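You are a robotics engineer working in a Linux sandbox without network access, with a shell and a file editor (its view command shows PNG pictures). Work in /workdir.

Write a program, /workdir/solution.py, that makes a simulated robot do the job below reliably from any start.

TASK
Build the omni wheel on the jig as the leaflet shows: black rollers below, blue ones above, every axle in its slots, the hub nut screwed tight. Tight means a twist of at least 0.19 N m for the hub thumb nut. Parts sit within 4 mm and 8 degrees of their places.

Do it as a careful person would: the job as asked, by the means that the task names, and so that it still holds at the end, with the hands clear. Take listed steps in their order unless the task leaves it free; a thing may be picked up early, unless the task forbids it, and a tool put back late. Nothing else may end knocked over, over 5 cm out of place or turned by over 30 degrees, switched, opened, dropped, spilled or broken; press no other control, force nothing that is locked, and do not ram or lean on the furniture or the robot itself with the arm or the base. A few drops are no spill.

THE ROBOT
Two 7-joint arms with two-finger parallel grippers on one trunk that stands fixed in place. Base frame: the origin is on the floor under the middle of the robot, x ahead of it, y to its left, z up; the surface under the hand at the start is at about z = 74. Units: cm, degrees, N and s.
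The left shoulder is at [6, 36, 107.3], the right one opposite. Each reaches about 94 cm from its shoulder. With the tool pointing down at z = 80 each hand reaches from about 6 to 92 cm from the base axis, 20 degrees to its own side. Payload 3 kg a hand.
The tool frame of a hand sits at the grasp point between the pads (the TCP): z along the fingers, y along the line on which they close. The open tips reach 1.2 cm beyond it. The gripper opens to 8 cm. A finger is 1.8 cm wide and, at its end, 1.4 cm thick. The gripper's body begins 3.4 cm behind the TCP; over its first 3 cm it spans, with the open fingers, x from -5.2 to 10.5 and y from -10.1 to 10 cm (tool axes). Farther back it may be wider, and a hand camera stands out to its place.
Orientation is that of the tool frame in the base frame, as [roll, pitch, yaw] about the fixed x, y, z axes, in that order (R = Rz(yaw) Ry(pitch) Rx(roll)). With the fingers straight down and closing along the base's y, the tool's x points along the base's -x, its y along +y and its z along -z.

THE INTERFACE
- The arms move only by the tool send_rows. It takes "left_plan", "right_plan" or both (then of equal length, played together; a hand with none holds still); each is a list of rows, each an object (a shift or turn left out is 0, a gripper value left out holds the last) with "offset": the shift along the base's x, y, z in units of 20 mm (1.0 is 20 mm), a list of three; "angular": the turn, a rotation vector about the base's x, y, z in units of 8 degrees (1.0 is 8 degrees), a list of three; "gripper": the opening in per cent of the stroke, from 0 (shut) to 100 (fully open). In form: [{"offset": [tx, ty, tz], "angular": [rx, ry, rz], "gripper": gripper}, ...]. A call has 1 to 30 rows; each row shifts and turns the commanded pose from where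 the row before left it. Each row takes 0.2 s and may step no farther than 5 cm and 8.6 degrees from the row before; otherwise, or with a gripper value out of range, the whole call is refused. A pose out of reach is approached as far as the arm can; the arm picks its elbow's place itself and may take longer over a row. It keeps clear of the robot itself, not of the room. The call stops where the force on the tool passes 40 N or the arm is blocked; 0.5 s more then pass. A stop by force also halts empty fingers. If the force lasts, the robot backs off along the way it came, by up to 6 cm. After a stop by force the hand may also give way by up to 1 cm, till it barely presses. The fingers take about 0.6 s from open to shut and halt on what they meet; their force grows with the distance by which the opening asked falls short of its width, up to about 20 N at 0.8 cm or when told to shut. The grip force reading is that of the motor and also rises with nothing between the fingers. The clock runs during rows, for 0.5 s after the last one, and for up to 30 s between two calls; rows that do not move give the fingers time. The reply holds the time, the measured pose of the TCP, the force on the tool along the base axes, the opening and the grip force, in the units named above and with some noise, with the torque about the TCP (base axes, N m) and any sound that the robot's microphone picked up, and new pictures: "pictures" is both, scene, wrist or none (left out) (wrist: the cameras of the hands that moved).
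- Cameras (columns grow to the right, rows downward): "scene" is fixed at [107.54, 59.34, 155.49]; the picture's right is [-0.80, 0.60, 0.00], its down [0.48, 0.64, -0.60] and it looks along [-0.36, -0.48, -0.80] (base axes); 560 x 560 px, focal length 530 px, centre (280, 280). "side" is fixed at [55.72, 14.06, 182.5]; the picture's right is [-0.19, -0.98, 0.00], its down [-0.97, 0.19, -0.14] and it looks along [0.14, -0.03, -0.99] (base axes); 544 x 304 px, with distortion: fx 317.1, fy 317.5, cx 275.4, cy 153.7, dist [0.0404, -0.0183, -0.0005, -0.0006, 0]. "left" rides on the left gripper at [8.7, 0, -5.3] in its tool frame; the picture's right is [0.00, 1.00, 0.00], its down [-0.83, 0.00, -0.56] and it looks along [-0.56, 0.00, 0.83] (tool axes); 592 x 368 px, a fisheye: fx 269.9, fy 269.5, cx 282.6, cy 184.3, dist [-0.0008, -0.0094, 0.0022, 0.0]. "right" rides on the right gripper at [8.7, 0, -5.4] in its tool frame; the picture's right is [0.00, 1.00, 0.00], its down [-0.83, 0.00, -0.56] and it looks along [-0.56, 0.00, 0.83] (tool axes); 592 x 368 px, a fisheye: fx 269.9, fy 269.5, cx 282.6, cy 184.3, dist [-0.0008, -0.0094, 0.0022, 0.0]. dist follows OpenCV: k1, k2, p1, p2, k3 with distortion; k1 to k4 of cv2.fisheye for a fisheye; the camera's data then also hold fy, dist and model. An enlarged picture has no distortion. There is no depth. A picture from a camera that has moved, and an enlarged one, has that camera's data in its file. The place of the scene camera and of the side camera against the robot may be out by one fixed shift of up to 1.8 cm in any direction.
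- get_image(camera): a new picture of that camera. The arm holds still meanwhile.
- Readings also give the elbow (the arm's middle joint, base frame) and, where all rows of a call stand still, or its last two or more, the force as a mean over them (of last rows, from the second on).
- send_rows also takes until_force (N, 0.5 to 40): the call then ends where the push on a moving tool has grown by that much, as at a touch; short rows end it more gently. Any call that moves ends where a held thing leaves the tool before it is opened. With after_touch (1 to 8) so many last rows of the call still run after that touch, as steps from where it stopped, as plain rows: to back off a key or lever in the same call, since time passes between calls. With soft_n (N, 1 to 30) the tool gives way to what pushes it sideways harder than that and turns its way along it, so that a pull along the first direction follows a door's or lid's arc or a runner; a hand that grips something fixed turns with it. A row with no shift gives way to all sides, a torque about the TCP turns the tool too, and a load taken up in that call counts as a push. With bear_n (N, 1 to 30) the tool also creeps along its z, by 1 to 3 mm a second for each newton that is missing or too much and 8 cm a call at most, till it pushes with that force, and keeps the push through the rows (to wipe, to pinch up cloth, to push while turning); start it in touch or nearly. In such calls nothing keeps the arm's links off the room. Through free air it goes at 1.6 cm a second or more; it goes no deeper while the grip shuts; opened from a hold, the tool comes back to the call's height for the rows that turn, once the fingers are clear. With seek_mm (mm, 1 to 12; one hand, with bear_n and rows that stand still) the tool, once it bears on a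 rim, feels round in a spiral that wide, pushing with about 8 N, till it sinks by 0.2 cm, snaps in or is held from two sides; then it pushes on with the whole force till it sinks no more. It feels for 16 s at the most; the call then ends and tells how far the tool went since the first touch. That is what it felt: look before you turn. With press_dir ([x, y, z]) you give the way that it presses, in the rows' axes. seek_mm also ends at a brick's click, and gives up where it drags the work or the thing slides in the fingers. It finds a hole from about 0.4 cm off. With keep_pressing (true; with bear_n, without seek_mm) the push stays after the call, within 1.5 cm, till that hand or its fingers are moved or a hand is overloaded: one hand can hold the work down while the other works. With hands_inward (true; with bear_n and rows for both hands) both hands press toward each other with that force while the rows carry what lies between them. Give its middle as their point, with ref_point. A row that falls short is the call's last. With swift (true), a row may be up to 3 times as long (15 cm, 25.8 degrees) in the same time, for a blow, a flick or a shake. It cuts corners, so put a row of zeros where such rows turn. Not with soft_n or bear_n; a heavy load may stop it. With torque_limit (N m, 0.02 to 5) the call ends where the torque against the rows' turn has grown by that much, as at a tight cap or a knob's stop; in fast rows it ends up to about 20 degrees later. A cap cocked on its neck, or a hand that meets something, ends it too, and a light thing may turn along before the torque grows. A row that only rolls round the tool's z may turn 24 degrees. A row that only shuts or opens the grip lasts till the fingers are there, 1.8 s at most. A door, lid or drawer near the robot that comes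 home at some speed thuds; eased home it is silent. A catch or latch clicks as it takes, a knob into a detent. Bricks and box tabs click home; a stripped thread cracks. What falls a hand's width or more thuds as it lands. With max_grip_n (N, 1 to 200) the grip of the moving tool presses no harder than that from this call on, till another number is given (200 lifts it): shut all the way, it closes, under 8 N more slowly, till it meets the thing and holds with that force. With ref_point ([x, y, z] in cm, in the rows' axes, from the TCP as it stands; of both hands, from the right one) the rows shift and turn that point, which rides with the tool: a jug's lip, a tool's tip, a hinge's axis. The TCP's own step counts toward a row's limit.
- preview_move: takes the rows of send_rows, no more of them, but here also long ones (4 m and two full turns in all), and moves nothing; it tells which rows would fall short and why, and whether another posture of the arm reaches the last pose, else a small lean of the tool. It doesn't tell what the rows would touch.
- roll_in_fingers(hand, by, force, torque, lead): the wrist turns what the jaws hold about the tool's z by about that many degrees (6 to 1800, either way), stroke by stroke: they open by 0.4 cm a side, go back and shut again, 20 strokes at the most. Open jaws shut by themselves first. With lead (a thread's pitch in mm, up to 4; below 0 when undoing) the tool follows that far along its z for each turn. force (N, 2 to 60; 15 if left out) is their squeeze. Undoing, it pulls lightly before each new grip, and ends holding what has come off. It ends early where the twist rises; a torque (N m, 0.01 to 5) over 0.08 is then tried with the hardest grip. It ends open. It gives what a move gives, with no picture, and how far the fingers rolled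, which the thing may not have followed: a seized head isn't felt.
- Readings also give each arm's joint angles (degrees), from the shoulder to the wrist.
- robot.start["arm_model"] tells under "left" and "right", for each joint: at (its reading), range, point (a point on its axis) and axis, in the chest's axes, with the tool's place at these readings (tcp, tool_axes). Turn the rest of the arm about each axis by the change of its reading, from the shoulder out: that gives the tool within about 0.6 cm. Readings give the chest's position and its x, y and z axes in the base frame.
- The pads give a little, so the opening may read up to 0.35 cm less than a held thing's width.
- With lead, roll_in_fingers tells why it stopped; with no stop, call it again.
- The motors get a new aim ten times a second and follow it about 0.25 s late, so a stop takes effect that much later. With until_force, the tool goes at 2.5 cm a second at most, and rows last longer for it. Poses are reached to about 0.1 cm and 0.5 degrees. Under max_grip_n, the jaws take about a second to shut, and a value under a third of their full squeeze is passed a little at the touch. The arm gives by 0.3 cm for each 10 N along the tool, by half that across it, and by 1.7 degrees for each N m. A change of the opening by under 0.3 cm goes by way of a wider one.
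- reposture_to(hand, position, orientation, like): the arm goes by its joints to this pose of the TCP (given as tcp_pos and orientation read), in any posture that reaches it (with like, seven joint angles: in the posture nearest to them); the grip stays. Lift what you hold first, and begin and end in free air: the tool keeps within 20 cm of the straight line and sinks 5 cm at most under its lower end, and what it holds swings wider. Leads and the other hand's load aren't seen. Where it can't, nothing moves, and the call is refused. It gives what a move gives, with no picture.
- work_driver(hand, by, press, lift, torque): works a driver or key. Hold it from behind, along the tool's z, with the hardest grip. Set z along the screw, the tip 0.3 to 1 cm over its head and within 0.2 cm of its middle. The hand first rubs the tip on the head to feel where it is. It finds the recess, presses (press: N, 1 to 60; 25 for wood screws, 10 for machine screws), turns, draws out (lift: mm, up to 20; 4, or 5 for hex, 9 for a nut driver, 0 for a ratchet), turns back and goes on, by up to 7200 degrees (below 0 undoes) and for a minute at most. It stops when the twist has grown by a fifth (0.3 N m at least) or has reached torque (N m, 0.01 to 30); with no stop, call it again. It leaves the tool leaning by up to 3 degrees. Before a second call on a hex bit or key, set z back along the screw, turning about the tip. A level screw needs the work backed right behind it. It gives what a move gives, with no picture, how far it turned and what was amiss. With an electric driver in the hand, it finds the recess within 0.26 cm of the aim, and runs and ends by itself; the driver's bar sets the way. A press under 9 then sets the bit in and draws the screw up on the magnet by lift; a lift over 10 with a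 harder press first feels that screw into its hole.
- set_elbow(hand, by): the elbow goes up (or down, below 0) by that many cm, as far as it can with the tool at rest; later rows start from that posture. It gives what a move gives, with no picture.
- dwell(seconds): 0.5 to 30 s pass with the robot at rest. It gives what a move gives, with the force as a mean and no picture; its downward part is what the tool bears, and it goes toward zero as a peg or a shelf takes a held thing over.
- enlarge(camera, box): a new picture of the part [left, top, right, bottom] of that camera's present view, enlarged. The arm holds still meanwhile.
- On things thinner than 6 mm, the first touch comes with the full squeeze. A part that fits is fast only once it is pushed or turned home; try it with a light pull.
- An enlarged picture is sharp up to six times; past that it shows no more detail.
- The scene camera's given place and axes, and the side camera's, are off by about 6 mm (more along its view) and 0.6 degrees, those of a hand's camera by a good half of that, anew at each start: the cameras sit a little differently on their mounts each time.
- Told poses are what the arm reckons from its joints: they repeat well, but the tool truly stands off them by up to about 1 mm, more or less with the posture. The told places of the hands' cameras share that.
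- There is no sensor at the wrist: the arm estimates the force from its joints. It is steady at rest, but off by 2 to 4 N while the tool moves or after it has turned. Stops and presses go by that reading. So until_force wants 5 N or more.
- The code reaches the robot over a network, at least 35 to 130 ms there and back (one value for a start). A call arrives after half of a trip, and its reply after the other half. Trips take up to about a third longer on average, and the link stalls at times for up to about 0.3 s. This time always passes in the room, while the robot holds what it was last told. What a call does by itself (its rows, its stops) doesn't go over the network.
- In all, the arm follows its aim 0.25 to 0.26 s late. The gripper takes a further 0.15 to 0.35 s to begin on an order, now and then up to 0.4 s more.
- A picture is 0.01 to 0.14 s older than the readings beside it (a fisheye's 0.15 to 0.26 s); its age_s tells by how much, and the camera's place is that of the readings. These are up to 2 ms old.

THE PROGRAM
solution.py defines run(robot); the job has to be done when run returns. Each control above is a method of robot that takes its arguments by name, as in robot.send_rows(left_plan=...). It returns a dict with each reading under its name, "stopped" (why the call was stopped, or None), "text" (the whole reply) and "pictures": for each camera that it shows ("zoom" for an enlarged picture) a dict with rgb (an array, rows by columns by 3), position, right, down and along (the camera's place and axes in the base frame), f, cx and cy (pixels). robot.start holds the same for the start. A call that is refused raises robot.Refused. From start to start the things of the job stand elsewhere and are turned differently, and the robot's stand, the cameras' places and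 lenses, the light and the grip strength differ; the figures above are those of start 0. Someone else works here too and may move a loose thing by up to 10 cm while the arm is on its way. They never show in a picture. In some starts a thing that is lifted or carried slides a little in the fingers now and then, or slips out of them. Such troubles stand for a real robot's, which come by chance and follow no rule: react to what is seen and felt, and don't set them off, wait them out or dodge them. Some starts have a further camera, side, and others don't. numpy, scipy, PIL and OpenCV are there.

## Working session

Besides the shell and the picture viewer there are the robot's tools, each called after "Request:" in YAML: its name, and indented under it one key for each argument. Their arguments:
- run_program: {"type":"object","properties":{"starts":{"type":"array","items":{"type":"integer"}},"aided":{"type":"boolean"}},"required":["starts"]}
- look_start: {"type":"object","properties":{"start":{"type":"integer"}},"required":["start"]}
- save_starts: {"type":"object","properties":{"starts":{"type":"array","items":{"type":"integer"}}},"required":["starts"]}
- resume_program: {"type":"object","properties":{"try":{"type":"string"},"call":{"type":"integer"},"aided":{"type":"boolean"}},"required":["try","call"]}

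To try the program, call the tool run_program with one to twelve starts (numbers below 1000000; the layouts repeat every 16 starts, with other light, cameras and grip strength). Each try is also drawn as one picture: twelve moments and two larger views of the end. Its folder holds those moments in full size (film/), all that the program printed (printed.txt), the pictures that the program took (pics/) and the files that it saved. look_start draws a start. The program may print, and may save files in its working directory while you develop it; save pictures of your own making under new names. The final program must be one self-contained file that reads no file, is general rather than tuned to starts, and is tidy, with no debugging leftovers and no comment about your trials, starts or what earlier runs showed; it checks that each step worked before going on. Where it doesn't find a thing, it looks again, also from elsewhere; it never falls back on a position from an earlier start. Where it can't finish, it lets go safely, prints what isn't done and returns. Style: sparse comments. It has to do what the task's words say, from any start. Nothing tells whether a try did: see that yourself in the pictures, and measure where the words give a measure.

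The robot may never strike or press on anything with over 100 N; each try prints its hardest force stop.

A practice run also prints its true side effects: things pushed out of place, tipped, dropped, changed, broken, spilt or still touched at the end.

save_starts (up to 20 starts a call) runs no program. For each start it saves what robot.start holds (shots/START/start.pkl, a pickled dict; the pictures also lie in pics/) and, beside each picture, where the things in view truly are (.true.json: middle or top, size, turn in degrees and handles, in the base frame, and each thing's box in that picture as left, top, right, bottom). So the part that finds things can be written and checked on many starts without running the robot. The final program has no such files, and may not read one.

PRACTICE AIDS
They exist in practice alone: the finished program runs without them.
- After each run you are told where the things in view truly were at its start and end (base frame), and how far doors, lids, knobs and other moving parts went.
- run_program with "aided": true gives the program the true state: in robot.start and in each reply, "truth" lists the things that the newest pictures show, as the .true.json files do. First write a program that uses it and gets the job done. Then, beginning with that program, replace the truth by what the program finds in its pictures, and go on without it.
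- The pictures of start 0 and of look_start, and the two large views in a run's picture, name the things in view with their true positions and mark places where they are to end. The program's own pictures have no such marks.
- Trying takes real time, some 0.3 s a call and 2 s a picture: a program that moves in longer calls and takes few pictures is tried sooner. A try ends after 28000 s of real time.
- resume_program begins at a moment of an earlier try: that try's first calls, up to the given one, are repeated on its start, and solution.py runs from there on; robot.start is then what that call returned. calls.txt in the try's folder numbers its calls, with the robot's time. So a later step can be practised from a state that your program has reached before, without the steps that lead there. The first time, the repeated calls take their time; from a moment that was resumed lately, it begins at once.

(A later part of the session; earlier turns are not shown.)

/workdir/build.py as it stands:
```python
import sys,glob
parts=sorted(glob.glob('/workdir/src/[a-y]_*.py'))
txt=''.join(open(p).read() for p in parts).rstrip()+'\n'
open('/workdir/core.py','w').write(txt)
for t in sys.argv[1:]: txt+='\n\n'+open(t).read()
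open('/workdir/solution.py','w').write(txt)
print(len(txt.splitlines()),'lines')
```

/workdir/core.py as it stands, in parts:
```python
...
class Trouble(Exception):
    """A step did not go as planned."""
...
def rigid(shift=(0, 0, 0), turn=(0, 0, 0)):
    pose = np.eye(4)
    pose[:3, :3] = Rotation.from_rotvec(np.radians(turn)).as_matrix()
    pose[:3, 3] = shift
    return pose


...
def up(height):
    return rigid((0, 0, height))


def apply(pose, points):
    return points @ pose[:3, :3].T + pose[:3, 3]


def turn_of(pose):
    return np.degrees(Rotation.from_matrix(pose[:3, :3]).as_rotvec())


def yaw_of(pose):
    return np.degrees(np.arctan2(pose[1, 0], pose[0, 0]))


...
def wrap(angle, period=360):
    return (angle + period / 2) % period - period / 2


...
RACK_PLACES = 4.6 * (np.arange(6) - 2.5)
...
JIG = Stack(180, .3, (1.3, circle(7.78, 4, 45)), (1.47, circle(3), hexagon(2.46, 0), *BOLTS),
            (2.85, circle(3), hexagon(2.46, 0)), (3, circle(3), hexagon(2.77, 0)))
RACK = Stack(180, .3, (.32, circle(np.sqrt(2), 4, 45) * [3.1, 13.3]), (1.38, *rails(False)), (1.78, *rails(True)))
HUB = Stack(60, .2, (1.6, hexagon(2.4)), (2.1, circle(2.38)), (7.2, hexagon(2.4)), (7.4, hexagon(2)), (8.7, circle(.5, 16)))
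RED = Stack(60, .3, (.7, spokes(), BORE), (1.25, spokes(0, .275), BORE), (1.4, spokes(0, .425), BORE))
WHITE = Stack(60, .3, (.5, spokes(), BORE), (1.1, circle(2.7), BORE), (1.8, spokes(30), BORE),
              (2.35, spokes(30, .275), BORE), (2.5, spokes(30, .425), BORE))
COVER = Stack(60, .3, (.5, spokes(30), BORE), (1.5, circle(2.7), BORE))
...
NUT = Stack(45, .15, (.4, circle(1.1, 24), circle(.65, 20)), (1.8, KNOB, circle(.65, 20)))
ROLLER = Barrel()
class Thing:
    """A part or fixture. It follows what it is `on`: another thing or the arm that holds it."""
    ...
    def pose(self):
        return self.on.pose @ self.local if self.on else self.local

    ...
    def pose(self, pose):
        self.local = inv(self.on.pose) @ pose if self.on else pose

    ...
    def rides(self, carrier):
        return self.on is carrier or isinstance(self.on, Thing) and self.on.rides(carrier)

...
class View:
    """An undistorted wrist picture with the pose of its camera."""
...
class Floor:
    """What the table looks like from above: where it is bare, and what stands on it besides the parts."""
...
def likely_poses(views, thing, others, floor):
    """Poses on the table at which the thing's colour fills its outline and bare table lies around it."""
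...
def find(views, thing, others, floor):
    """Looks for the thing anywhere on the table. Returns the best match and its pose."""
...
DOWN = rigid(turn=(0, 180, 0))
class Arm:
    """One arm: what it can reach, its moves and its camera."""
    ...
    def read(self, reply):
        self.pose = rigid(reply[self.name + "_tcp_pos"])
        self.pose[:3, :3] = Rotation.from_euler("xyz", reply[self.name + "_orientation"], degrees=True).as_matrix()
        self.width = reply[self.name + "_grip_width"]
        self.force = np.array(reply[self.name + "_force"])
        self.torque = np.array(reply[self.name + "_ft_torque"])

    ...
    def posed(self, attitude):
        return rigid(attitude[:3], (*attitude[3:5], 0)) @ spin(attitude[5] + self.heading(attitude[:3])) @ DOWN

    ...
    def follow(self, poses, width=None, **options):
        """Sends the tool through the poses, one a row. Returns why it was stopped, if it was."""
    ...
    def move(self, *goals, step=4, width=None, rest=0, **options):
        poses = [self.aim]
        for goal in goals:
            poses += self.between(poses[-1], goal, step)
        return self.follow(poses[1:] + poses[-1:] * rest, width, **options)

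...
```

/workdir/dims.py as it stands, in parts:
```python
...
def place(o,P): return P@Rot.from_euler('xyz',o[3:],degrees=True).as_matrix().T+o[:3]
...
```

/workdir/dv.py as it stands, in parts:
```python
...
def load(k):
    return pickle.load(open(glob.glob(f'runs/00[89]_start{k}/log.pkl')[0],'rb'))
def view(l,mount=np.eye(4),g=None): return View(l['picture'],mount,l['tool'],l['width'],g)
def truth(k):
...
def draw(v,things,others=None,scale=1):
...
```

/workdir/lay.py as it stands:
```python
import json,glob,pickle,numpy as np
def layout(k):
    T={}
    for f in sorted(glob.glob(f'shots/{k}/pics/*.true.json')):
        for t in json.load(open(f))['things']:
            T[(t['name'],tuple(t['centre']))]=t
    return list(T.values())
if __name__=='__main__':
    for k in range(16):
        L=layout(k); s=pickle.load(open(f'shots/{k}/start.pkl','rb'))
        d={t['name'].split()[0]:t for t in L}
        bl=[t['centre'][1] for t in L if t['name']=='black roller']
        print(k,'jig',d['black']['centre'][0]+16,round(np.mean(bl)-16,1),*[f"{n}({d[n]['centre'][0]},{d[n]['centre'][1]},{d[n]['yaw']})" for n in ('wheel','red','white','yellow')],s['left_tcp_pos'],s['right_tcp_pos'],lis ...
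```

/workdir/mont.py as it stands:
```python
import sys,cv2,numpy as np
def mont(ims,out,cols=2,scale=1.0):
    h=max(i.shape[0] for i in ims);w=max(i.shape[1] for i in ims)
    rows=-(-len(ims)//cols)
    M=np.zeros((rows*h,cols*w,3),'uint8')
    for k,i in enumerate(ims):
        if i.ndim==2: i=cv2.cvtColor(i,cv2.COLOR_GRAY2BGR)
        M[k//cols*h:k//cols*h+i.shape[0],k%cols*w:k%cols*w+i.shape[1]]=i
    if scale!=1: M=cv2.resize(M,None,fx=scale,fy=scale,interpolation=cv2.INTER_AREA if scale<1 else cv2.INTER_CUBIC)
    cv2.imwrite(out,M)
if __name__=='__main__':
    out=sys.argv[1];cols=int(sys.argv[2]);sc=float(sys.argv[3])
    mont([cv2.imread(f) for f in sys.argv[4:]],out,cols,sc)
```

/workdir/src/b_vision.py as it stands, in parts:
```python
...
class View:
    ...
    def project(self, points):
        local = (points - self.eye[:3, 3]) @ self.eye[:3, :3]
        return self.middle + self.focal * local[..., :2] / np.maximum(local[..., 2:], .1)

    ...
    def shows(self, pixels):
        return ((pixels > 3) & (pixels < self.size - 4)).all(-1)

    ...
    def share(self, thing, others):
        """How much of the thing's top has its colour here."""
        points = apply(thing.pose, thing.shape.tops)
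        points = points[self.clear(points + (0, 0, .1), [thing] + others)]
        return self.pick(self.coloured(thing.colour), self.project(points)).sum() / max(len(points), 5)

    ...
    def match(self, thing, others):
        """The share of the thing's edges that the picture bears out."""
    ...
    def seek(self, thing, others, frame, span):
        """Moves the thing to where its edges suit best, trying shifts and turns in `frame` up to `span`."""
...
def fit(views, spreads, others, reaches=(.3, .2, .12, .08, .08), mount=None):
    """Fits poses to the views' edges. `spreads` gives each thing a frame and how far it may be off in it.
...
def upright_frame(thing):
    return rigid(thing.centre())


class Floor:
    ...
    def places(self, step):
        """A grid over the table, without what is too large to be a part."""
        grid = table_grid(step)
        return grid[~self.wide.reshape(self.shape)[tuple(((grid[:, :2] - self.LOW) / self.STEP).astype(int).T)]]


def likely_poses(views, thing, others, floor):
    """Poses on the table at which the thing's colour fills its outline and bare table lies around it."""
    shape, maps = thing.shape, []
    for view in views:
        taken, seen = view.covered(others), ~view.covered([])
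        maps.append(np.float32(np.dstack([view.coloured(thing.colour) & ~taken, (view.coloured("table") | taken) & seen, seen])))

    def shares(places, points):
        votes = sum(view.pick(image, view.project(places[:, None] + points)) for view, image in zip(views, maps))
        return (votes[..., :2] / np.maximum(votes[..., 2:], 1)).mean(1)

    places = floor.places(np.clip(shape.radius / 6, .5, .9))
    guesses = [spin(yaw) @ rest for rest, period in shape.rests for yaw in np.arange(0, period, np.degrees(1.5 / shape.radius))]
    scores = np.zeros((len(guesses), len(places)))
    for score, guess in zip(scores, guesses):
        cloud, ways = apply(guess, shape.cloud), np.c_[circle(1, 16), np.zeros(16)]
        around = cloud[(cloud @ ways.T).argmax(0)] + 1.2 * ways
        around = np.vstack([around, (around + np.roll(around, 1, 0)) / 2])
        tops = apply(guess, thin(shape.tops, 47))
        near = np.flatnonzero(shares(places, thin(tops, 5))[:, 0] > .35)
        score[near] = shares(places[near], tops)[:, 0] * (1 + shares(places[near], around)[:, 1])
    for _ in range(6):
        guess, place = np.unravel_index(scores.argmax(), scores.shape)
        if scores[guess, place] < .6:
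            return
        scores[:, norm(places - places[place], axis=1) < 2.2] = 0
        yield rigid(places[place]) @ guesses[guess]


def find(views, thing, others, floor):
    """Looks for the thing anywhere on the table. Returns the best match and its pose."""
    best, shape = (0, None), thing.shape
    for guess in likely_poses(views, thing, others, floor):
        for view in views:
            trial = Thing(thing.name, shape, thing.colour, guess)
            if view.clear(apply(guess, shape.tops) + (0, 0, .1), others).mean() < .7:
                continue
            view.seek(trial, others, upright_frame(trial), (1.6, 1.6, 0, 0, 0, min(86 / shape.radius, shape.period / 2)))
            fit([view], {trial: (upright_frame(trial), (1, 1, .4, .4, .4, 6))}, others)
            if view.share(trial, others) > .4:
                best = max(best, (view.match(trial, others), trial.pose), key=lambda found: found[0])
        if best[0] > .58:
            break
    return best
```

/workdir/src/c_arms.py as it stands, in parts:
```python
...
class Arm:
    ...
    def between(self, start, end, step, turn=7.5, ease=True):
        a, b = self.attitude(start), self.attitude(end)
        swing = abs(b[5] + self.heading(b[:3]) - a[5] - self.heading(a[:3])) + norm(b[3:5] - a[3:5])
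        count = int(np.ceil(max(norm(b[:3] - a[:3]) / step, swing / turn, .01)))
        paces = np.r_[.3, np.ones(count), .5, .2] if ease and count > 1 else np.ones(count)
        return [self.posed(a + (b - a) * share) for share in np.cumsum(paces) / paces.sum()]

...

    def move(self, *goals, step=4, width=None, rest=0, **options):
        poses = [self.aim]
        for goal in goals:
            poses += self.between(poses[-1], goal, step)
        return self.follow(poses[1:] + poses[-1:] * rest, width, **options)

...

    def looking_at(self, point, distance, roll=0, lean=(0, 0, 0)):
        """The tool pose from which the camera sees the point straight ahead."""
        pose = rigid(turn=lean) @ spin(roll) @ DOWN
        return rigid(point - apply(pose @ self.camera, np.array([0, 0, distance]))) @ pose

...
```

```bash
cd /workdir && python3 mont.py v/a.png 3 0.8 runs/010_start4/o016_fit.jpg runs/010_start4/o020_fit.jpg runs/010_start4/o021_fit.jpg runs/010_start9/o023_fit.jpg runs/010_start9/o025_fit.jpg runs/010_start9/o026_fit.jpg; python3 -c "
import cv2;print(cv2.imread('/workdir/runs/010_start9/o023_fit.jpg').shape)"
```

```text
(592, 592, 3)
```

View /workdir/v/a.png

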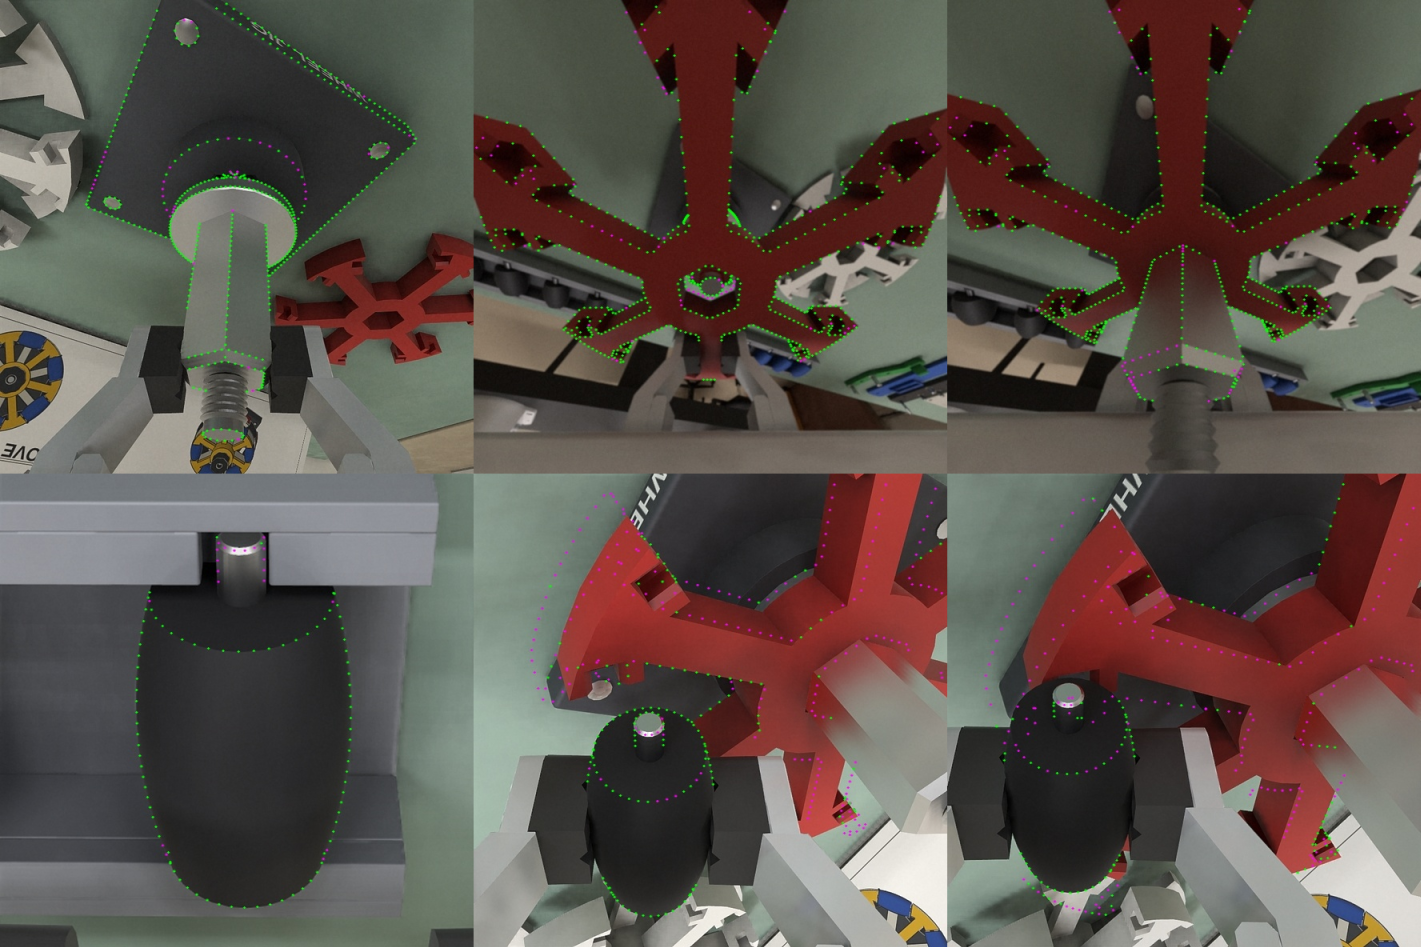

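```bash
cd /workdir && sed -n '/locate 15 jig/,/RESULT hub/p;/held 20 red/,/RESULT red/p;/held 25 black/,/RESULT black/p' runs/010_start9/log.txt | grep follow | cut -c1-170; cat > dl.py <<'EOF'
from dv import *
import core
def views(path):
    L=pickle.load(open(path+'/views.pkl','rb'))
    for l in L: l['picture']['rgb']=cv2.imdecode(l['picture']['rgb'],1)
    return L
def mk(l): return View(l['picture'],l['mount'],l['tool'],l['width'],l['ground'])
EOF
cat > t_rack.py <<'EOF'
from dl import *
import sys
for k in sys.argv[1:]:
    if k.isdigit(): V=[view(l) for l in load(int(k)) if l['tag']=='survey']; T=truth(int(k))
    else: V=[mk(l) for l in views('runs/'+k)[:4]]; T=truth(int(k.split('start')[1]))
    F=Floor(V); known=[]
    for n,sh,c in (('red',RED,'red'),('yellow',COVER,'yellow'),('jig',JIG,'grey'),('white',WHITE,'pale')):
        t=Thing(n,sh,c); q,t.pose=find(V,t,known,F); known.append(t)
    row=k+' '
    for i in range(2):
        t=Thing('rack',RACK,'any'); row+='\n    '
        for g in likely_poses(V,t,known,F):
            ref=min([x for m,x in T.items() if m.endswith('rack')],key=lambda x:norm(x.pose[:3,3]-g[:3,3]))
            row+=f'({g[0,3]-ref.pose[0,3]:.1f},{g[1,3]-ref.pose[1,3]:.1f},{wrap(yaw_of(g),180):.0f}) '
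        q,t.pose=find(V,t,known,F); known.append(t)
        ref=min([x for m,x in T.items() if m.endswith('rack')],key=lambda x:norm(x.pose[:3,3]-t.pose[:3,3]))
        row+=f' => {q:.2f} {t.pose[:2,3]-ref.pose[:2,3]}'
    print(row)
EOF
OMP_NUM_THREADS=1 python3 t_rack.py 010_start4 27 16 19
```

```text
  43  102.2      follow right 1 None {} err [ 0.01  0.05 -0.05] [ 0.09 -0.21 -0.01] w 2.37 F [ 1.  -0.6 -1.8] T [ 0.13 -0.02  0.13]
  44  102.9      follow right 1 None {} err [0.03 0.02 0.03] [ 0.23 -0.17  0.  ] w 2.37 F [ 0.4  1.2 -0.6] T [-0.18 -0.07  0.06]
  45  103.7      follow right 1 None {} err [0.02 0.05 0.02] [ 0.23 -0.17  0.  ] w 2.37 F [ 0.4  0.7 -1. ] T [-0.01 -0.1   0.12]
  46  105.4      follow right 10 None {'until_force': 8} err [0.02 0.   1.45] [ 0.14 -0.12  0.  ] w 2.37 F [-1.  -0.7 -1.4] T [ 0.01 -0.09 -0.03]
  66  138.9      follow left 1 None {} err [ 0.19  0.23 -0.  ] [-0.18  0.12  0.15] w 1.15 F [-1.1  1.4 -1.7] T [-0.07  0.04  0.07]
  67  139.7      follow left 1 None {} err [ 0.16  0.23 -0.03] [-0.09  0.07  0.15] w 1.15 F [-1.1  1.9 -1.4] T [-0.25 -0.06  0.04]
  68  140.4      follow left 1 None {} err [0.15 0.16 0.02] [-0.09  0.07  0.15] w 1.15 F [-1.3  1.9 -1.7] T [-0.14 -0.04 -0.06]
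  69  141.2      follow left 1 None {} err [ 0.13  0.23 -0.  ] [-0.09  0.07  0.15] w 1.15 F [-1.7  1.2 -2.1] T [-0.02 -0.19 -0.04]
  70  142.0      follow left 1 None {} err [ 0.15  0.15 -0.07] [-0.09  0.07  0.15] w 1.15 F [-0.9  1.1 -2.5] T [-0.08 -0.04 -0.09]
  71  146.9      follow left 22 None {'until_force': 8} err [ 0.09  0.18 -0.  ] [-0.18  0.12  0.15] w 1.15 F [-0.4 -1.3 -1.4] T [0.   0.05 0.02]
  87  172.1      follow left 1 None {} err [0.1  0.23 0.08] [-0.11  0.04 -0.19] w 2.18 F [0.4 0.5 0.4] T [-0.13  0.03 -0.08]
  88  172.9      follow left 1 None {} err [0.13 0.26 0.03] [-0.02  0.09 -0.29] w 2.18 F [ 0.4  0.6 -0.4] T [-0.03  0.03 -0.09]
  89  173.6      follow left 1 None {} err [ 0.06  0.19 -0.  ] [-0.02  0.09 -0.29] w 2.18 F [-0.2  0.5  0.4] T [-0.06  0.02 -0.06]
  90  174.4      follow left 1 None {} err [0.12 0.3  0.07] [-0.11  0.04 -0.19] w 2.18 F [-0.3 -0.1  0.1] T [-0.08 -0.02  0.11]
  91  175.1      follow left 1 None {} err [0.05 0.23 0.09] [-0.02  0.09 -0.29] w 2.18 F [-0.1  0.1 -0.4] T [ 0.    0.08 -0.05]
  92  177.5      follow left 9 None {'until_force': 8} err [0.08 0.23 0.22] [ 0.03  0.   -0.19] w 2.18 F [-0.4 -0.3  3.6] T [-0.12 -0.04  0.08]
010_start4 
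    (-0.1,-0.1,0) (-0.1,-0.5,0) (-0.1,-2.8,0) (-0.1,-3.2,0) (-0.1,2.6,0) (-0.1,2.2,0)  => 0.71 [ 0.03 -0.45]
    (-0.1,-0.1,0) (-0.1,-2.8,0) (-0.1,2.6,0) (-0.1,-5.5,0) (11.6,-40.1,-86) (0.8,5.3,-4)  => 0.59 [-0.36  3.52]
27 
    (-0.1,0.3,0) (0.8,-0.2,0) (-0.1,-2.4,0) (11.6,-49.2,88) (0.8,2.5,0) (-0.1,-2.9,-4)  => 0.80 [0.26 0.29]
    (0.8,-0.2,0) (11.6,-49.2,88) (0.8,2.5,0) (-0.1,-2.9,-4) (-0.1,-5.6,0) (14.3,-48.3,-86)  => 0.62 [ 0.17 -4.53]
16 
    (-0.1,0.3,0) (-0.1,-0.1,0) (-0.1,-2.4,0) (-0.1,2.6,0) (-0.1,-2.8,0) (-0.1,3.0,0)  => 0.68 [-0.03  0.19]
    (-0.1,-0.1,0) (-0.1,2.6,0) (-0.1,-2.8,0) (-0.1,-5.5,0) (12.5,-48.7,88) (11.6,-39.7,-86)  => 0.72 [0.1 0.7]
19 
    (-0.1,-0.4,0) (-0.1,-0.0,0) (-0.1,2.3,0) (-0.1,-2.7,0) (-0.1,-3.1,0) (-0.1,2.7,0)  => 0.87 [-0.27  0.42]
    (-0.1,-0.0,0) (-0.1,-2.7,0) (-0.1,2.7,0) (-0.1,-5.4,0) (-0.1,5.4,-4) (2.6,-0.0,-10)  => 0.80 [-0.29  0.26]
```

```bash
cd /workdir && cat > dev/fine.py <<'EOF'
def run(robot):
    f=open('log.txt','w'); np.set_printoptions(precision=2,suppress=True,linewidth=250)
    arm=Arm(robot,'left'); Arm(robot,'right').move(rigid((40,-46,102))@DOWN)
    g=arm.posed(np.array([72.5,1.2,88,10.6,-17,13.]))
    arm.move(g,rest=2)
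    print('arrive',arm.pose[:3,3]-g[:3,3],file=f)
    for i in range(3):
        arm.read(robot.dwell(seconds=1)); print('dwell',arm.pose[:3,3]-g[:3,3],file=f)
    for ax in (1,0):
        e=np.eye(3)[ax]; out=[]
        for s in list(np.arange(1,9)*.03)+list(np.arange(7,-9,-1)*.03)+list(np.arange(-7,1)*.03):
            arm.follow([rigid(e*s)@g]); out.append((s,*(arm.pose[:3,3]-g[:3,3])))
        print(np.round(np.array(out).T*100).astype(int),file=f)
    out=[]
    for s in np.arange(1,13)*-.25:
        arm.follow([up(s)@g]); out.append((s,*(arm.pose[:3,3]-arm.aim[:3,3])))
    print(np.round(np.array(out).T*100).astype(int),file=f)
    print(robot.dwell(seconds=1)['text'],file=f)
EOF
python3 build.py dev/fine.py
```

```text
997 lines
```

Request:
run_program:
  starts: [9]

```text
start 9: the program ran to its end; ended at 70 s after 82 calls; force stops 0; side effects: none; picture: runs/011_start9/film.png
truly, at the start (base frame, cm): wheel hub middle [69.4, -18.0, 78.3], turned -3.0 degrees; red spoke plate middle [77.8, 18.4, 74.7], turned 32.0 degrees; white spoke plate middle [83.2, -18.2, 75.2], turned -164.0 degrees; yellow cover plate middle [74.8, 38.0, 74.7], turned -90.0 degrees; black roller middle [62.0, 31.5, 75.6], turned -90.0 degrees; black roller middle [62.0, 26.9, 75.6], turned -90.0 degrees; black roller middle [62.0, 22.3, 75.6], turned -90.0 degrees; black roller middle [62.0, 17.7, 75.6], turned -90.0 degrees; black roller middle [62.0, 13.1, 75.6], turned -90.0 degrees; black roller middle [62.0, 8.5, 75.6], turned -90.0 degrees; blue roller middle [62.0, -0.5, 75.6], turned -90.0 degrees; blue roller middle [62.0, -5.1, 75.6], turned -90.0 degrees; blue roller middle [62.0, -9.7, 75.6], turned -90.0 degrees; blue roller middle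 [62.0, -14.3, 75.6], turned -90.0 degrees; blue roller middle [62.0, -18.9, 75.6], turned -90.0 degrees; blue roller middle [62.0, -23.5, 75.6], turned -90.0 degrees
truly, at the end (base frame, cm): wheel hub middle [69.4, -18.0, 78.3], turned -3.0 degrees; red spoke plate middle [77.8, 18.4, 74.7], turned 32.0 degrees; white spoke plate middle [83.2, -18.2, 75.2], turned -164.0 degrees; yellow cover plate middle [74.8, 38.0, 74.7], turned -90.0 degrees; black roller middle [62.0, 31.5, 75.6], turned -90.0 degrees; black roller middle [62.0, 26.9, 75.6], turned -90.0 degrees; black roller middle [62.0, 22.3, 75.6], turned -90.0 degrees; black roller middle [62.0, 17.7, 75.6], turned -90.0 degrees; black roller middle [62.0, 13.1, 75.6], turned -90.0 degrees; black roller middle [62.0, 8.5, 75.6], turned -90.0 degrees; blue roller middle [62.0, -0.5, 75.6], turned -90.0 degrees; blue roller middle [62.0, -5.1, 75.6], turned -90.0 degrees; blue roller middle [62.0, -9.7, 75.6], turned -90.0 degrees; blue roller middle [62.0, -14.3, 75.6], turned -90.0 degrees; blue roller middle [62.0, -18.9, 75.6], turned -90.0 degrees; blue roller middle [62.0, -23.5, 75.6], turned -90.0 degrees
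```

```bash
cd /workdir && cat runs/011_start9/log.txt
```

```text
arrive [-0.04  0.05  0.  ]
dwell [-0.04  0.05  0.01]
dwell [-0.04  0.05  0.01]
dwell [-0.04  0.05  0.  ]
[[  3   6   9  12  15  18  21  24  21  18  15  12   9   6   3   0  -3  -6  -9 -12 -15 -18 -21 -24 -21 -18 -15 -12  -9  -6  -3   0]
 [ -4  -4   5   4   4   4   2   1   1   0   0   0   2   2   2   2   4   5   5  -4  -3  -4  -4  -2  -1  -2  -4  -4  -2  -3  -3  -3]
 [  5   5  17  17  17  24  21  31  30  19  19  20   9   9   9   9  -1   0   0 -13 -12 -12 -12 -23 -22 -11 -11 -11   0   0   0  -1]
 [  1   1   1   0   1   3   0  -1  -1   0   1   1   0   0   1   1   0   2   2   1   1   1   1  -2   0   4   2   2   3   2   1   1]]
[[  3   6   9  12  15  18  21  24  21  18  15  12   9   6   3   0  -3  -6  -9 -12 -15 -18 -21 -24 -21 -18 -15 -12  -9  -6  -3   0]
 [  3   2   4  15  15  15  25  25  25  15  19   8   8   8   8  -3  -3  -3 -13 -13 -13 -13 -23 -23 -23 -22 -14 -14  -6  -7  -6  -7]
 [ 11  10   0   4   3   3   4   3   3   2   5   4   3   3   3  -1   0   0   7   7   7   7   6   6   6   7   7   4   9   8   8   8]
 [  1   0  -2  -3  -2  -2  -2  -1  -1  -1  -5  -5  -4  -5  -4  -2  -5  -4  -2  -3  -3  -3  -1  -2  -2  -2  -2   0   0   0   0   0]]
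[[ -25  -50  -75 -100 -125 -150 -175 -200 -225 -250 -275 -300]
 [   0    1    0    1    1    1   -1   -1    2    1   -1    1]
 [   5    5    6    4    3    4    5    2    4    4    3    3]
 [   0   -2   -2    0   -1   -1   -3   -1    3   -3    2    1]]
time_s: 69.8
left_tcp_pos: [72.51, 1.23, 85.01]
left_orientation: [160.0, -0.8, 120.3]
left_force: [1.0, 1.8, 0.0]
left_mean force: [1.08, 1.86, -0.04]
left_ft_torque: [-0.13, 0.03, -0.09]
left_grip_width: 7.99
left_grip_force: 0.0
left_joint angles: [25.3, 47.6, 6.4, 82.7, -32.6, 44.7, -8.2]
left_elbow: [31.7, 22.79, 122.5]
right_tcp_pos: [39.98, -45.99, 102.0]
right_orientation: [179.8, 0.2, -179.8]
right_force: [0.6, 0.5, -0.7]
right_mean force: [0.5, 0.37, -0.92]
right_ft_torque: [-0.11, 0.07, -0.14]
right_grip_width: 7.99
right_grip_force: 0.0
right_joint angles: [-4.7, -31.8, -11.9, 157.2, -7.4, 54.3, -10.8]
right_elbow: [-3.9, -36.88, 138.41]
chest position: [-0.01, 0.01, 107.3]
chest axes: [[1.0, 0.0, 0.0], [0.0, 1.0, 0.0], [0.0, 0.0, 1.0]]
```

```bash
cd /workdir && grep "follow left" runs/010_start9/log.txt | cut -c1-110 | sed 's/follow left//' | head -28; grep "follow left" runs/010_start9/log.txt | cut -c1-110 | sed 's/follow left//' | tail -12; sed -n 20,24p runs/010_start9/calls.txt | cut -c1-400
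```

```text
   2    5.9       11 8 {} err [ 0.04  0.06 -0.01] [-0.1  0.2 -0.1] w 7.99 F [-0.5  0.8  0.4] T [-0.
   4    9.2       13 8 {} err [-0.03  0.05 -0.07] [0.1 0.2 0.1] w 7.99 F [0.1 1.2 0.6] T [-0.16  0.
   6   13.3       17 None {} err [ 0.01  0.03 -0.05] [-0.   0.2  0.1] w 7.99 F [-0.1 -0.4 -0.1] T [
  21   58.6       22 None {} err [-0.02  0.1  -0.06] [-0.1   0.2  -0.08] w 7.99 F [0.2 1.3 0.4] T [
  23   63.1       18 None {} err [0.04 0.13 0.  ] [0.04 0.16 0.27] w 7.99 F [-0.9 -1.1 -0.1] T [ 0.
  25   67.5       18 None {} err [-0.02  0.13 -0.05] [ 0.19  0.11 -0.28] w 7.99 F [-0.2 -0.8  1.7] 
  27   72.6       21 None {} err [ 0.07  0.15 -0.03] [ 0.19 -0.15  0.  ] w 7.99 F [ 1.8  2.1 -0.8] 
  30   82.4       38 None {} err [ 0.06  0.22 -0.04] [-0.1  0.   0. ] w 7.99 F [ 0.1 -0.4  0.3] T [
  52  122.2       27 2.3 {} err [ 0.12  0.17 -0.04] [ 0.02  0.14 -0.15] w 2.29 F [0.7 2.7 0.1] T [-
  54  123.3       1 None {} err [ 0.13  0.24 -0.02] [ 0.02  0.01 -0.21] w 2.29 F [1.6 0.2 0.8] T [-
  55  125.6       9 None {'until_force': 10} err [ 0.11  0.23 -0.06] [ 0.02  0.01 -0.11] w 2.29 F [
  56  126.4       1 None {} err [ 0.12  0.19 -0.01] [ 0.02  0.01 -0.11] w 2.29 F [-0.5 -0.9 -0.8] T
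  57  127.1       1 None {} err [0.16 0.2  0.02] [ 0.02  0.01 -0.11] w 2.29 F [-0.6 -1.1 -1. ] T [ 
  58  127.9       1 None {} err [ 0.13  0.18 -0.04] [ 0.02  0.01 -0.11] w 2.29 F [-0.4 -0.9 -1. ] T
  59  128.7       1 None {} err [0.11 0.18 0.  ] [ 0.02  0.01 -0.11] w 2.29 F [ 0.  -0.9 -1.7] T [ 
  60  129.8       1 0 {} err [0.1  0.18 0.  ] [ 0.02  0.01 -0.11] w 1.15 F [ 0.  -0.9 -1.4] T [ 0.2
  61  131.3       5 None {} err [ 0.07  0.21 -0.07] [-0.06 -0.04 -0.11] w 1.15 F [-1.9  0.2 -2.8] T
  62  135.8       19 None {} err [ 0.09  0.21 -0.02] [ 0.05 -0.01  0.1 ] w 1.15 F [-2.4  0.8 -1.4] 
  64  137.7       5 None {} err [0.14 0.16 0.01] [-0.11  0.09  0.17] w 1.15 F [-1.4  1.4 -2.5] T [-
  66  138.9       1 None {} err [ 0.19  0.23 -0.  ] [-0.18  0.12  0.15] w 1.15 F [-1.1  1.4 -1.7] T
  67  139.7       1 None {} err [ 0.16  0.23 -0.03] [-0.09  0.07  0.15] w 1.15 F [-1.1  1.9 -1.4] T
  68  140.4       1 None {} err [0.15 0.16 0.02] [-0.09  0.07  0.15] w 1.15 F [-1.3  1.9 -1.7] T [-
  69  141.2       1 None {} err [ 0.13  0.23 -0.  ] [-0.09  0.07  0.15] w 1.15 F [-1.7  1.2 -2.1] T
  70  142.0       1 None {} err [ 0.15  0.15 -0.07] [-0.09  0.07  0.15] w 1.15 F [-0.9  1.1 -2.5] T
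  71  146.9       22 None {'until_force': 8} err [ 0.09  0.18 -0.  ] [-0.18  0.12  0.15] w 1.15 F [
  73  148.8       1 2.3 {} err [0.09 0.18 0.03] [-0.18  0.12  0.15] w 2.26 F [-0.3 -0.6 -0.8] T [ 0
  74  150.7       7 None {} err [0.14 0.2  0.01] [-0.18  0.12  0.15] w 2.26 F [ 0.2 -1.4  0. ] T [ 
  76  157.7       26 3.1 {} err [0.13 0.16 0.02] [-0.13 -0.12 -0.15] w 3.15 F [-0.5 -0.8  0.8] T [0
 149  264.6       1 None {} err [ 0.1   0.24 -0.06] [-0.23 -0.05  0.02] w 3.07 F [ 0.1  1.5 -0.2] T
 150  265.8       1 0 {} err [ 0.08  0.23 -0.11] [-0.23 -0.05  0.02] w 2.18 F [-0.5  0.5 -0.1] T [-
 151  267.3       5 None {} err [ 0.12  0.26 -0.08] [-0.23 -0.05  0.02] w 2.18 F [-0.7  1.1 -0.8] T
 152  271.2       16 None {} err [ 0.05  0.23 -0.08] [ 0.12 -0.06 -0.16] w 2.18 F [-1.8 -0.3  0. ] 
 154  273.2       6 None {} err [ 0.09  0.25 -0.03] [ 0.16 -0.17  0.  ] w 2.18 F [-1.2 -0.1  0.7] T
 156  274.2       1 None {} err [ 0.12  0.29 -0.07] [ 0.23 -0.15  0.05] w 2.18 F [-0.8 -0.3  0.8] T
 157  274.9       1 None {} err [ 0.14  0.22 -0.  ] [ 0.23 -0.15  0.05] w 2.18 F [-0.5 -0.1  1.1] T
 158  275.7       1 None {} err [ 0.13  0.22 -0.09] [ 0.23 -0.15  0.05] w 2.18 F [-0.2 -0.3  0.4] T
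 159  276.4       1 None {} err [ 0.16  0.23 -0.05] [ 0.23 -0.15  0.05] w 2.18 F [-0.9 -0.6  0.6] T
 160  278.8       9 None {'until_force': 8} err [0.18 0.42 0.43] [-0.07 -0.15  0.05] w 2.18 F [-2.9
 162  280.5       1 3.1 {} err [-0.12 -0.17 -0.06] [ 0. -0. -0.] w 3.11 F [-1.2  0.4  0.2] T [0.13 
 163  282.4       7 None {} err [-0.08 -0.22 -0.01] [-0. -0. -0.] w 3.11 F [ 0.4  0.1 -0.2] T [ 0.1
20 53.6 s send_rows
21 58.6 s send_rows
22 58.6 s enlarge
23 63.1 s send_rows
24 63.1 s enlarge
```

```bash
cd /workdir && python3 - <<'EOF'
import re
p='src/c_arms.py'; s=open(p).read()
a=s.index('    def move(self'); b=s.index('    def looking_at')
s=s[:a]+'''    def move(self, *goals, step=4, width=None):
        """A move through free air. The aim is then drawn toward the reading, as it drifts."""
        poses = [self.aim]
        for goal in goals:
            poses += self.between(poses[-1], goal, step)
        stop = self.follow(poses[1:], width)
        if stop:
            raise Trouble("the %s hand was stopped on its way" % self.name)
        error = inv(self.aim) @ self.pose
        self.aim = self.aim @ rigid(.6 * error[:3, 3], .4 * turn_of(error))

    def feel(self, goal, force, step=.3):
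        """A slow move that ends at a touch. Returns whether there was one."""
        return bool(self.follow(self.between(self.aim, goal, step, ease=False), until_force=force))

    def grip(self, width):
        self.follow([self.aim], width)

'''+s[b:]
open(p,'w').write(s)
p='src/b_vision.py'; s=open(p).read()
a=s.index('def find(views')
s=s[:a]+'''def find(views, thing, others, floor):
    """Looks for the thing anywhere on the table and leaves it at the best place. Returns the match."""
    best, shape = (0, thing.pose), thing.shape
    for guess in likely_poses(views, thing, [other for other in others if not other.rides(thing)], floor):
        for view in views:
            thing.pose = guess
            if view.shows(view.project(apply(guess, shape.tops))).mean() < .7:
                continue
            view.seek(thing, others, upright_frame(thing), (1.6, 1.6, 0, 0, 0, min(86 / shape.radius, shape.period / 2)))
            fit([view], {thing: (upright_frame(thing), (1, 1, .4, .4, .4, 6))}, others)
            if view.share(thing, others) > .4:
                best = max(best, (view.match(thing, others), thing.pose), key=lambda found: found[0])
        if best[0] > .58:
            break
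    match, thing.pose = best
    return match
'''
open(p,'w').write(s)
EOF
python3 build.py; cat > t_rack.py <<'EOF'
from dl import *
import sys
for k in sys.argv[1:]:
    if k.isdigit(): V=[view(l) for l in load(int(k)) if l['tag']=='survey']; T=truth(int(k))
    else: V=[mk(l) for l in views('runs/'+k)[:4]]; T=truth(int(k.split('start')[1]))
    F=Floor(V); known=[]; row=k+' '; t0=time.time()
    for n,sh,c in (('red',RED,'red'),('yellow',COVER,'yellow'),('jig',JIG,'grey'),('white',WHITE,'pale'),('rack',RACK,'any'),('rack',RACK,'any'),('hub',HUB,'pale'),('nut',NUT,'black')):
        t=Thing(n,sh,c,np.eye(4))
        if sh is RACK: known+=[Thing('r',ROLLER,'any',rigid((0,y,1.6)),t) for y in RACK_PLACES]
        q=find(V,t,known,F); known.append(t)
        if n=='nut': row+=f' nut {q:.2f} {t.pose[:2,3].round()}'; continue
        ref=min([x for m,x in T.items() if m.endswith(n)],key=lambda x:norm(x.pose[:3,3]-t.pose[:3,3]))
        d=norm(t.pose[:2,3]-ref.pose[:2,3])
        row+=f' {n[:4]} {q:.2f}'+(f'!{d:.1f}' if d>1 else '')
    print(row,round(time.time()-t0))
EOF
export OMP_NUM_THREADS=1; python3 t_rack.py 010_start4 16 17 18 19 20 21 22 23 > /tmp/o1 & python3 t_rack.py 010_start9 24 25 26 27 28 29 30 31 >/tmp/o2; wait; cat /tmp/o1 /tmp/o2
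```

```text
979 lines
010_start4  red 0.91 yell 0.85 jig 0.77 whit 0.87 rack 0.75 rack 0.63!4.5 hub 0.79 nut 0.94 [ 89. -37.] 7
16  red 0.87 yell 0.92 jig 0.81 whit 0.87 rack 0.70 rack 0.73 hub 0.70 nut 0.86 [ 89. -32.] 7
17  red 0.89 yell 0.94 jig 0.80 whit 0.87 rack 0.78 rack 0.83 hub 0.76 nut 0.92 [ 72. -23.] 8
18  red 0.80 yell 0.91 jig 0.86 whit 0.88 rack 0.76 rack 0.79 hub 0.78 nut 0.94 [ 82. -24.] 8
19  red 0.91 yell 0.93 jig 0.83 whit 0.88 rack 0.94 rack 0.86 hub 0.78 nut 0.92 [ 75. -46.] 7
20  red 0.90 yell 0.93 jig 0.79 whit 0.87 rack 0.69 rack 0.90 hub 0.61 nut 0.85 [ 90. -36.] 9
21  red 0.90 yell 0.96 jig 0.77 whit 0.85 rack 0.89 rack 0.75 hub 0.75 nut 0.84 [ 80. -33.] 8
22  red 0.91 yell 0.91 jig 0.85 whit 0.86 rack 0.83 rack 0.85 hub 0.78 nut 0.84 [ 93. -32.] 7
23  red 0.90 yell 0.88 jig 0.82 whit 0.87 rack 0.72 rack 0.84 hub 0.76 nut 0.88 [ 83. -22.] 7
010_start9  red 0.91 yell 0.92 jig 0.84 whit 0.88 rack 0.80 rack 0.68!4.8 hub 0.67 nut 0.86 [ 82. -37.] 9
24  red 0.89 yell 0.89 jig 0.79 whit 0.85 rack 0.81 rack 0.77 hub 0.73 nut 0.87 [ 68. -45.] 7
25  red 0.85 yell 0.87 jig 0.81 whit 0.88 rack 0.71 rack 0.71 hub 0.74 nut 0.93 [ 82. -37.] 7
26  red 0.88 yell 0.88 jig 0.81 whit 0.85 rack 0.82 rack 0.76 hub 0.72 nut 0.85 [ 61. -35.] 6
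27  red 0.94 yell 0.94 jig 0.86 whit 0.87 rack 0.84 rack 0.67!1.8 hub 0.83 nut 0.92 [70.  7.] 9
28  red 0.86 yell 0.87 jig 0.85 whit 0.86 rack 0.91 rack 0.89 hub 0.77 nut 0.89 [ 72. -38.] 8
29  red 0.91 yell 0.96 jig 0.86 whit 0.82 rack 0.88 rack 0.74 hub 0.71 nut 0.86 [ 64. -34.] 9
30  red 0.90 yell 0.93 jig 0.90 whit 0.86 rack 0.82 rack 0.82 hub 0.74 nut 0.95 [ 79. -35.] 7
31  red 0.91 yell 0.88 jig 0.82 whit 0.84 rack 0.73 rack 0.85 hub 0.69 nut 0.87 [ 75. -34.] 6
```

```bash
cd /workdir && cat > /tmp/t.py <<'EOF'
from dl import *
V=[mk(l) for l in views('runs/010_start4')[:4]]; T=truth(4)
th=[t for n,t in T.items() if 'black' in n or 'blue' in n]
mont([draw(v,th) for v in V[:2]],'v/a.png',2)
EOF
PYTHONPATH=. python3 /tmp/t.py
```

```text
Traceback (most recent call last):
  File "/tmp/t.py", line 1, in <module>
    from dl import *
  File "/workdir/dl.py", line 1, in <module>
    from dv import *
  File "/workdir/dv.py", line 1, in <module>
    import pickle,glob,json,numpy as np,cv2,time
ModuleNotFoundError: No module named 'cv2'
```

View /workdir/v/a.png

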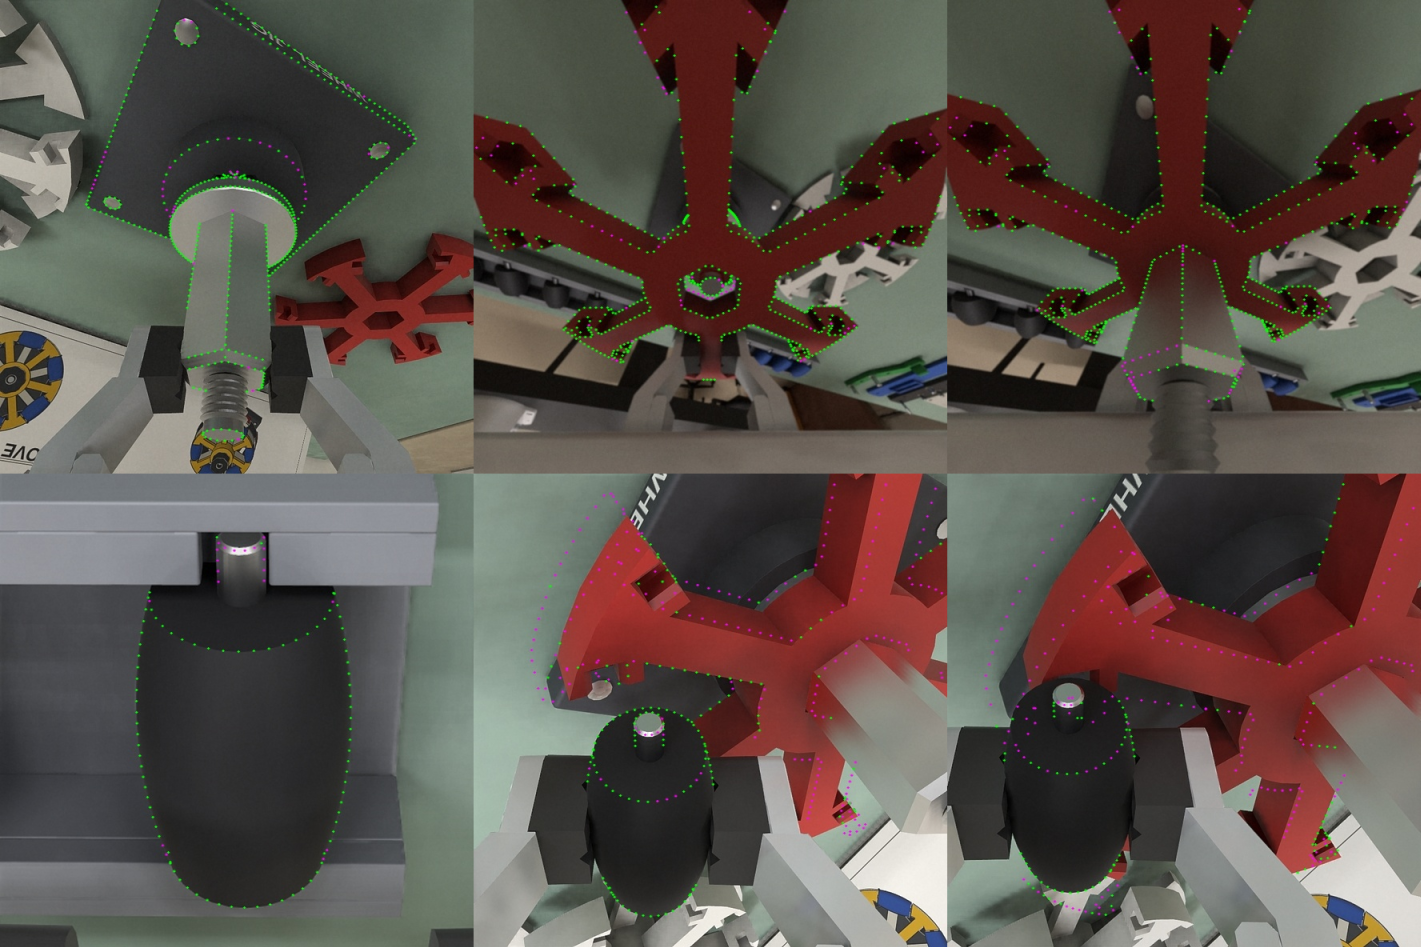

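```bash
cd /workdir && cp /tmp/t.py t.py && python3 t.py
```

```text
(no output)
```

View /workdir/v/a.png

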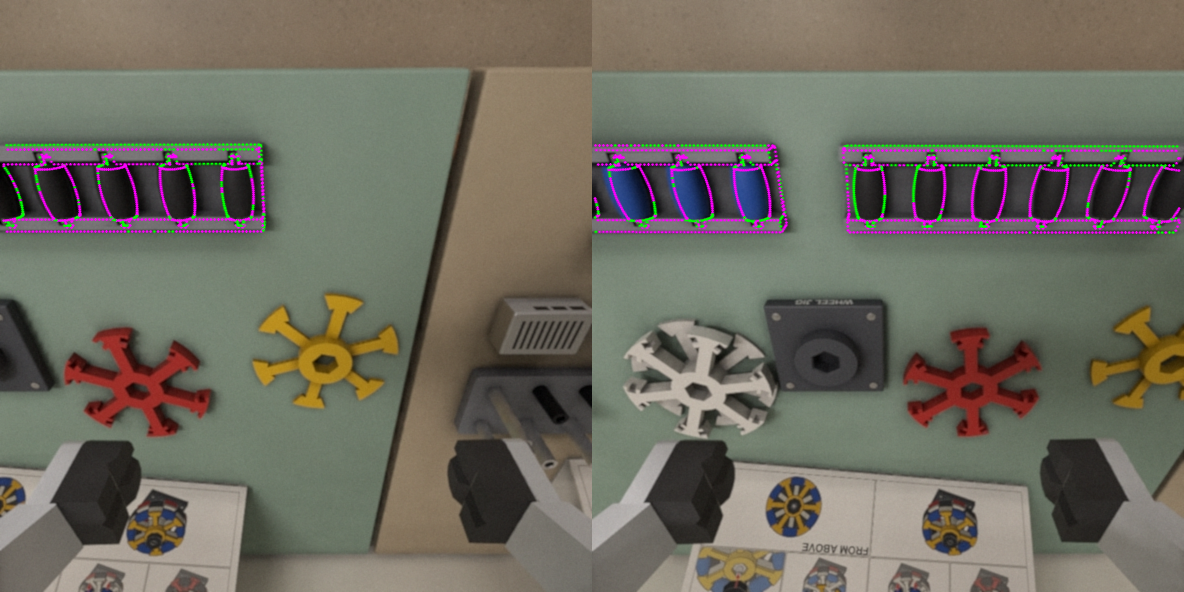

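```bash
cd /workdir && python3 - <<'EOF'
p='src/b_vision.py'; s=open(p).read()
s=s.replace("""        scores[:, norm(places - places[place], axis=1) < 2.2] = 0
""","""        scores[:, norm(places - places[place], axis=1) < max(2.2, .55 * shape.radius)] = 0
""")
s=s.replace("(1.6, 1.6, 0, 0, 0, min(86 / shape.radius, shape.period / 2))","(1.3, 1.3, .3, 0, 0, min(70 / shape.radius, shape.period / 2))")
open(p,'w').write(s)
EOF
python3 build.py; export OMP_NUM_THREADS=1; python3 t_rack.py 010_start4 16 17 18 19 20 21 22 23 > /tmp/o1 & python3 t_rack.py 010_start9 24 25 26 27 28 29 30 31 >/tmp/o2; wait; cat /tmp/o1 /tmp/o2
```

```text
979 lines
010_start4  red 0.91 yell 0.85 jig 0.77 whit 0.87 rack 0.79 rack 0.76 hub 0.80 nut 0.93 [ 89. -37.] 13
16  red 0.87 yell 0.92 jig 0.81 whit 0.87 rack 0.88 rack 0.75 hub 0.42!20.4 nut 0.87 [ 89. -32.] 17
17  red 0.89 yell 0.94 jig 0.79 whit 0.87 rack 0.77 rack 0.83 hub 0.77 nut 0.93 [ 72. -23.] 12
18  red 0.81 yell 0.89 jig 0.82 whit 0.88 rack 0.77 rack 0.82 hub 0.77 nut 0.95 [ 82. -24.] 12
19  red 0.91 yell 0.93 jig 0.83 whit 0.88 rack 0.88 rack 0.87 hub 0.78 nut 0.92 [ 75. -46.] 6
20  red 0.90 yell 0.93 jig 0.78 whit 0.87 rack 0.70 rack 0.90 hub 0.62 nut 0.85 [ 90. -36.] 8
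21  red 0.90 yell 0.96 jig 0.77 whit 0.86 rack 0.89 rack 0.75 hub 0.75 nut 0.84 [ 80. -33.] 9
22  red 0.91 yell 0.91 jig 0.80 whit 0.86 rack 0.84 rack 0.89 hub 0.79 nut 0.86 [ 93. -32.] 8
23  red 0.90 yell 0.88 jig 0.81 whit 0.87 rack 0.77 rack 0.86 hub 0.76 nut 0.89 [ 83. -22.] 8
010_start9  red 0.91 yell 0.92 jig 0.80 whit 0.88 rack 0.88 rack 0.76 hub 0.74 nut 0.85 [ 82. -37.] 11
24  red 0.89 yell 0.89 jig 0.80 whit 0.85 rack 0.80 rack 0.80 hub 0.72 nut 0.87 [ 68. -45.] 9
25  red 0.87 yell 0.86 jig 0.80 whit 0.88 rack 0.76 rack 0.73 hub 0.77 nut 0.91 [ 82. -37.] 12
26  red 0.88 yell 0.89 jig 0.78 whit 0.85 rack 0.82 rack 0.76 hub 0.72 nut 0.86 [ 61. -35.] 11
27  red 0.94 yell 0.94 jig 0.86 whit 0.87 rack 0.83 rack 0.83 hub 0.83 nut 0.91 [70.  7.] 10
28  red 0.86 yell 0.87 jig 0.84 whit 0.87 rack 0.91 rack 0.88 hub 0.77 nut 0.88 [ 72. -38.] 7
29  red 0.91 yell 0.96 jig 0.86 whit 0.82 rack 0.87 rack 0.75 hub 0.71 nut 0.87 [ 64. -34.] 9
30  red 0.90 yell 0.93 jig 0.89 whit 0.86 rack 0.83 rack 0.78 hub 0.74 nut 0.93 [ 78. -35.] 9
31  red 0.91 yell 0.88 jig 0.78 whit 0.85 rack 0.73 rack 0.88 hub 0.68 nut 0.87 [ 75. -34.] 8
```

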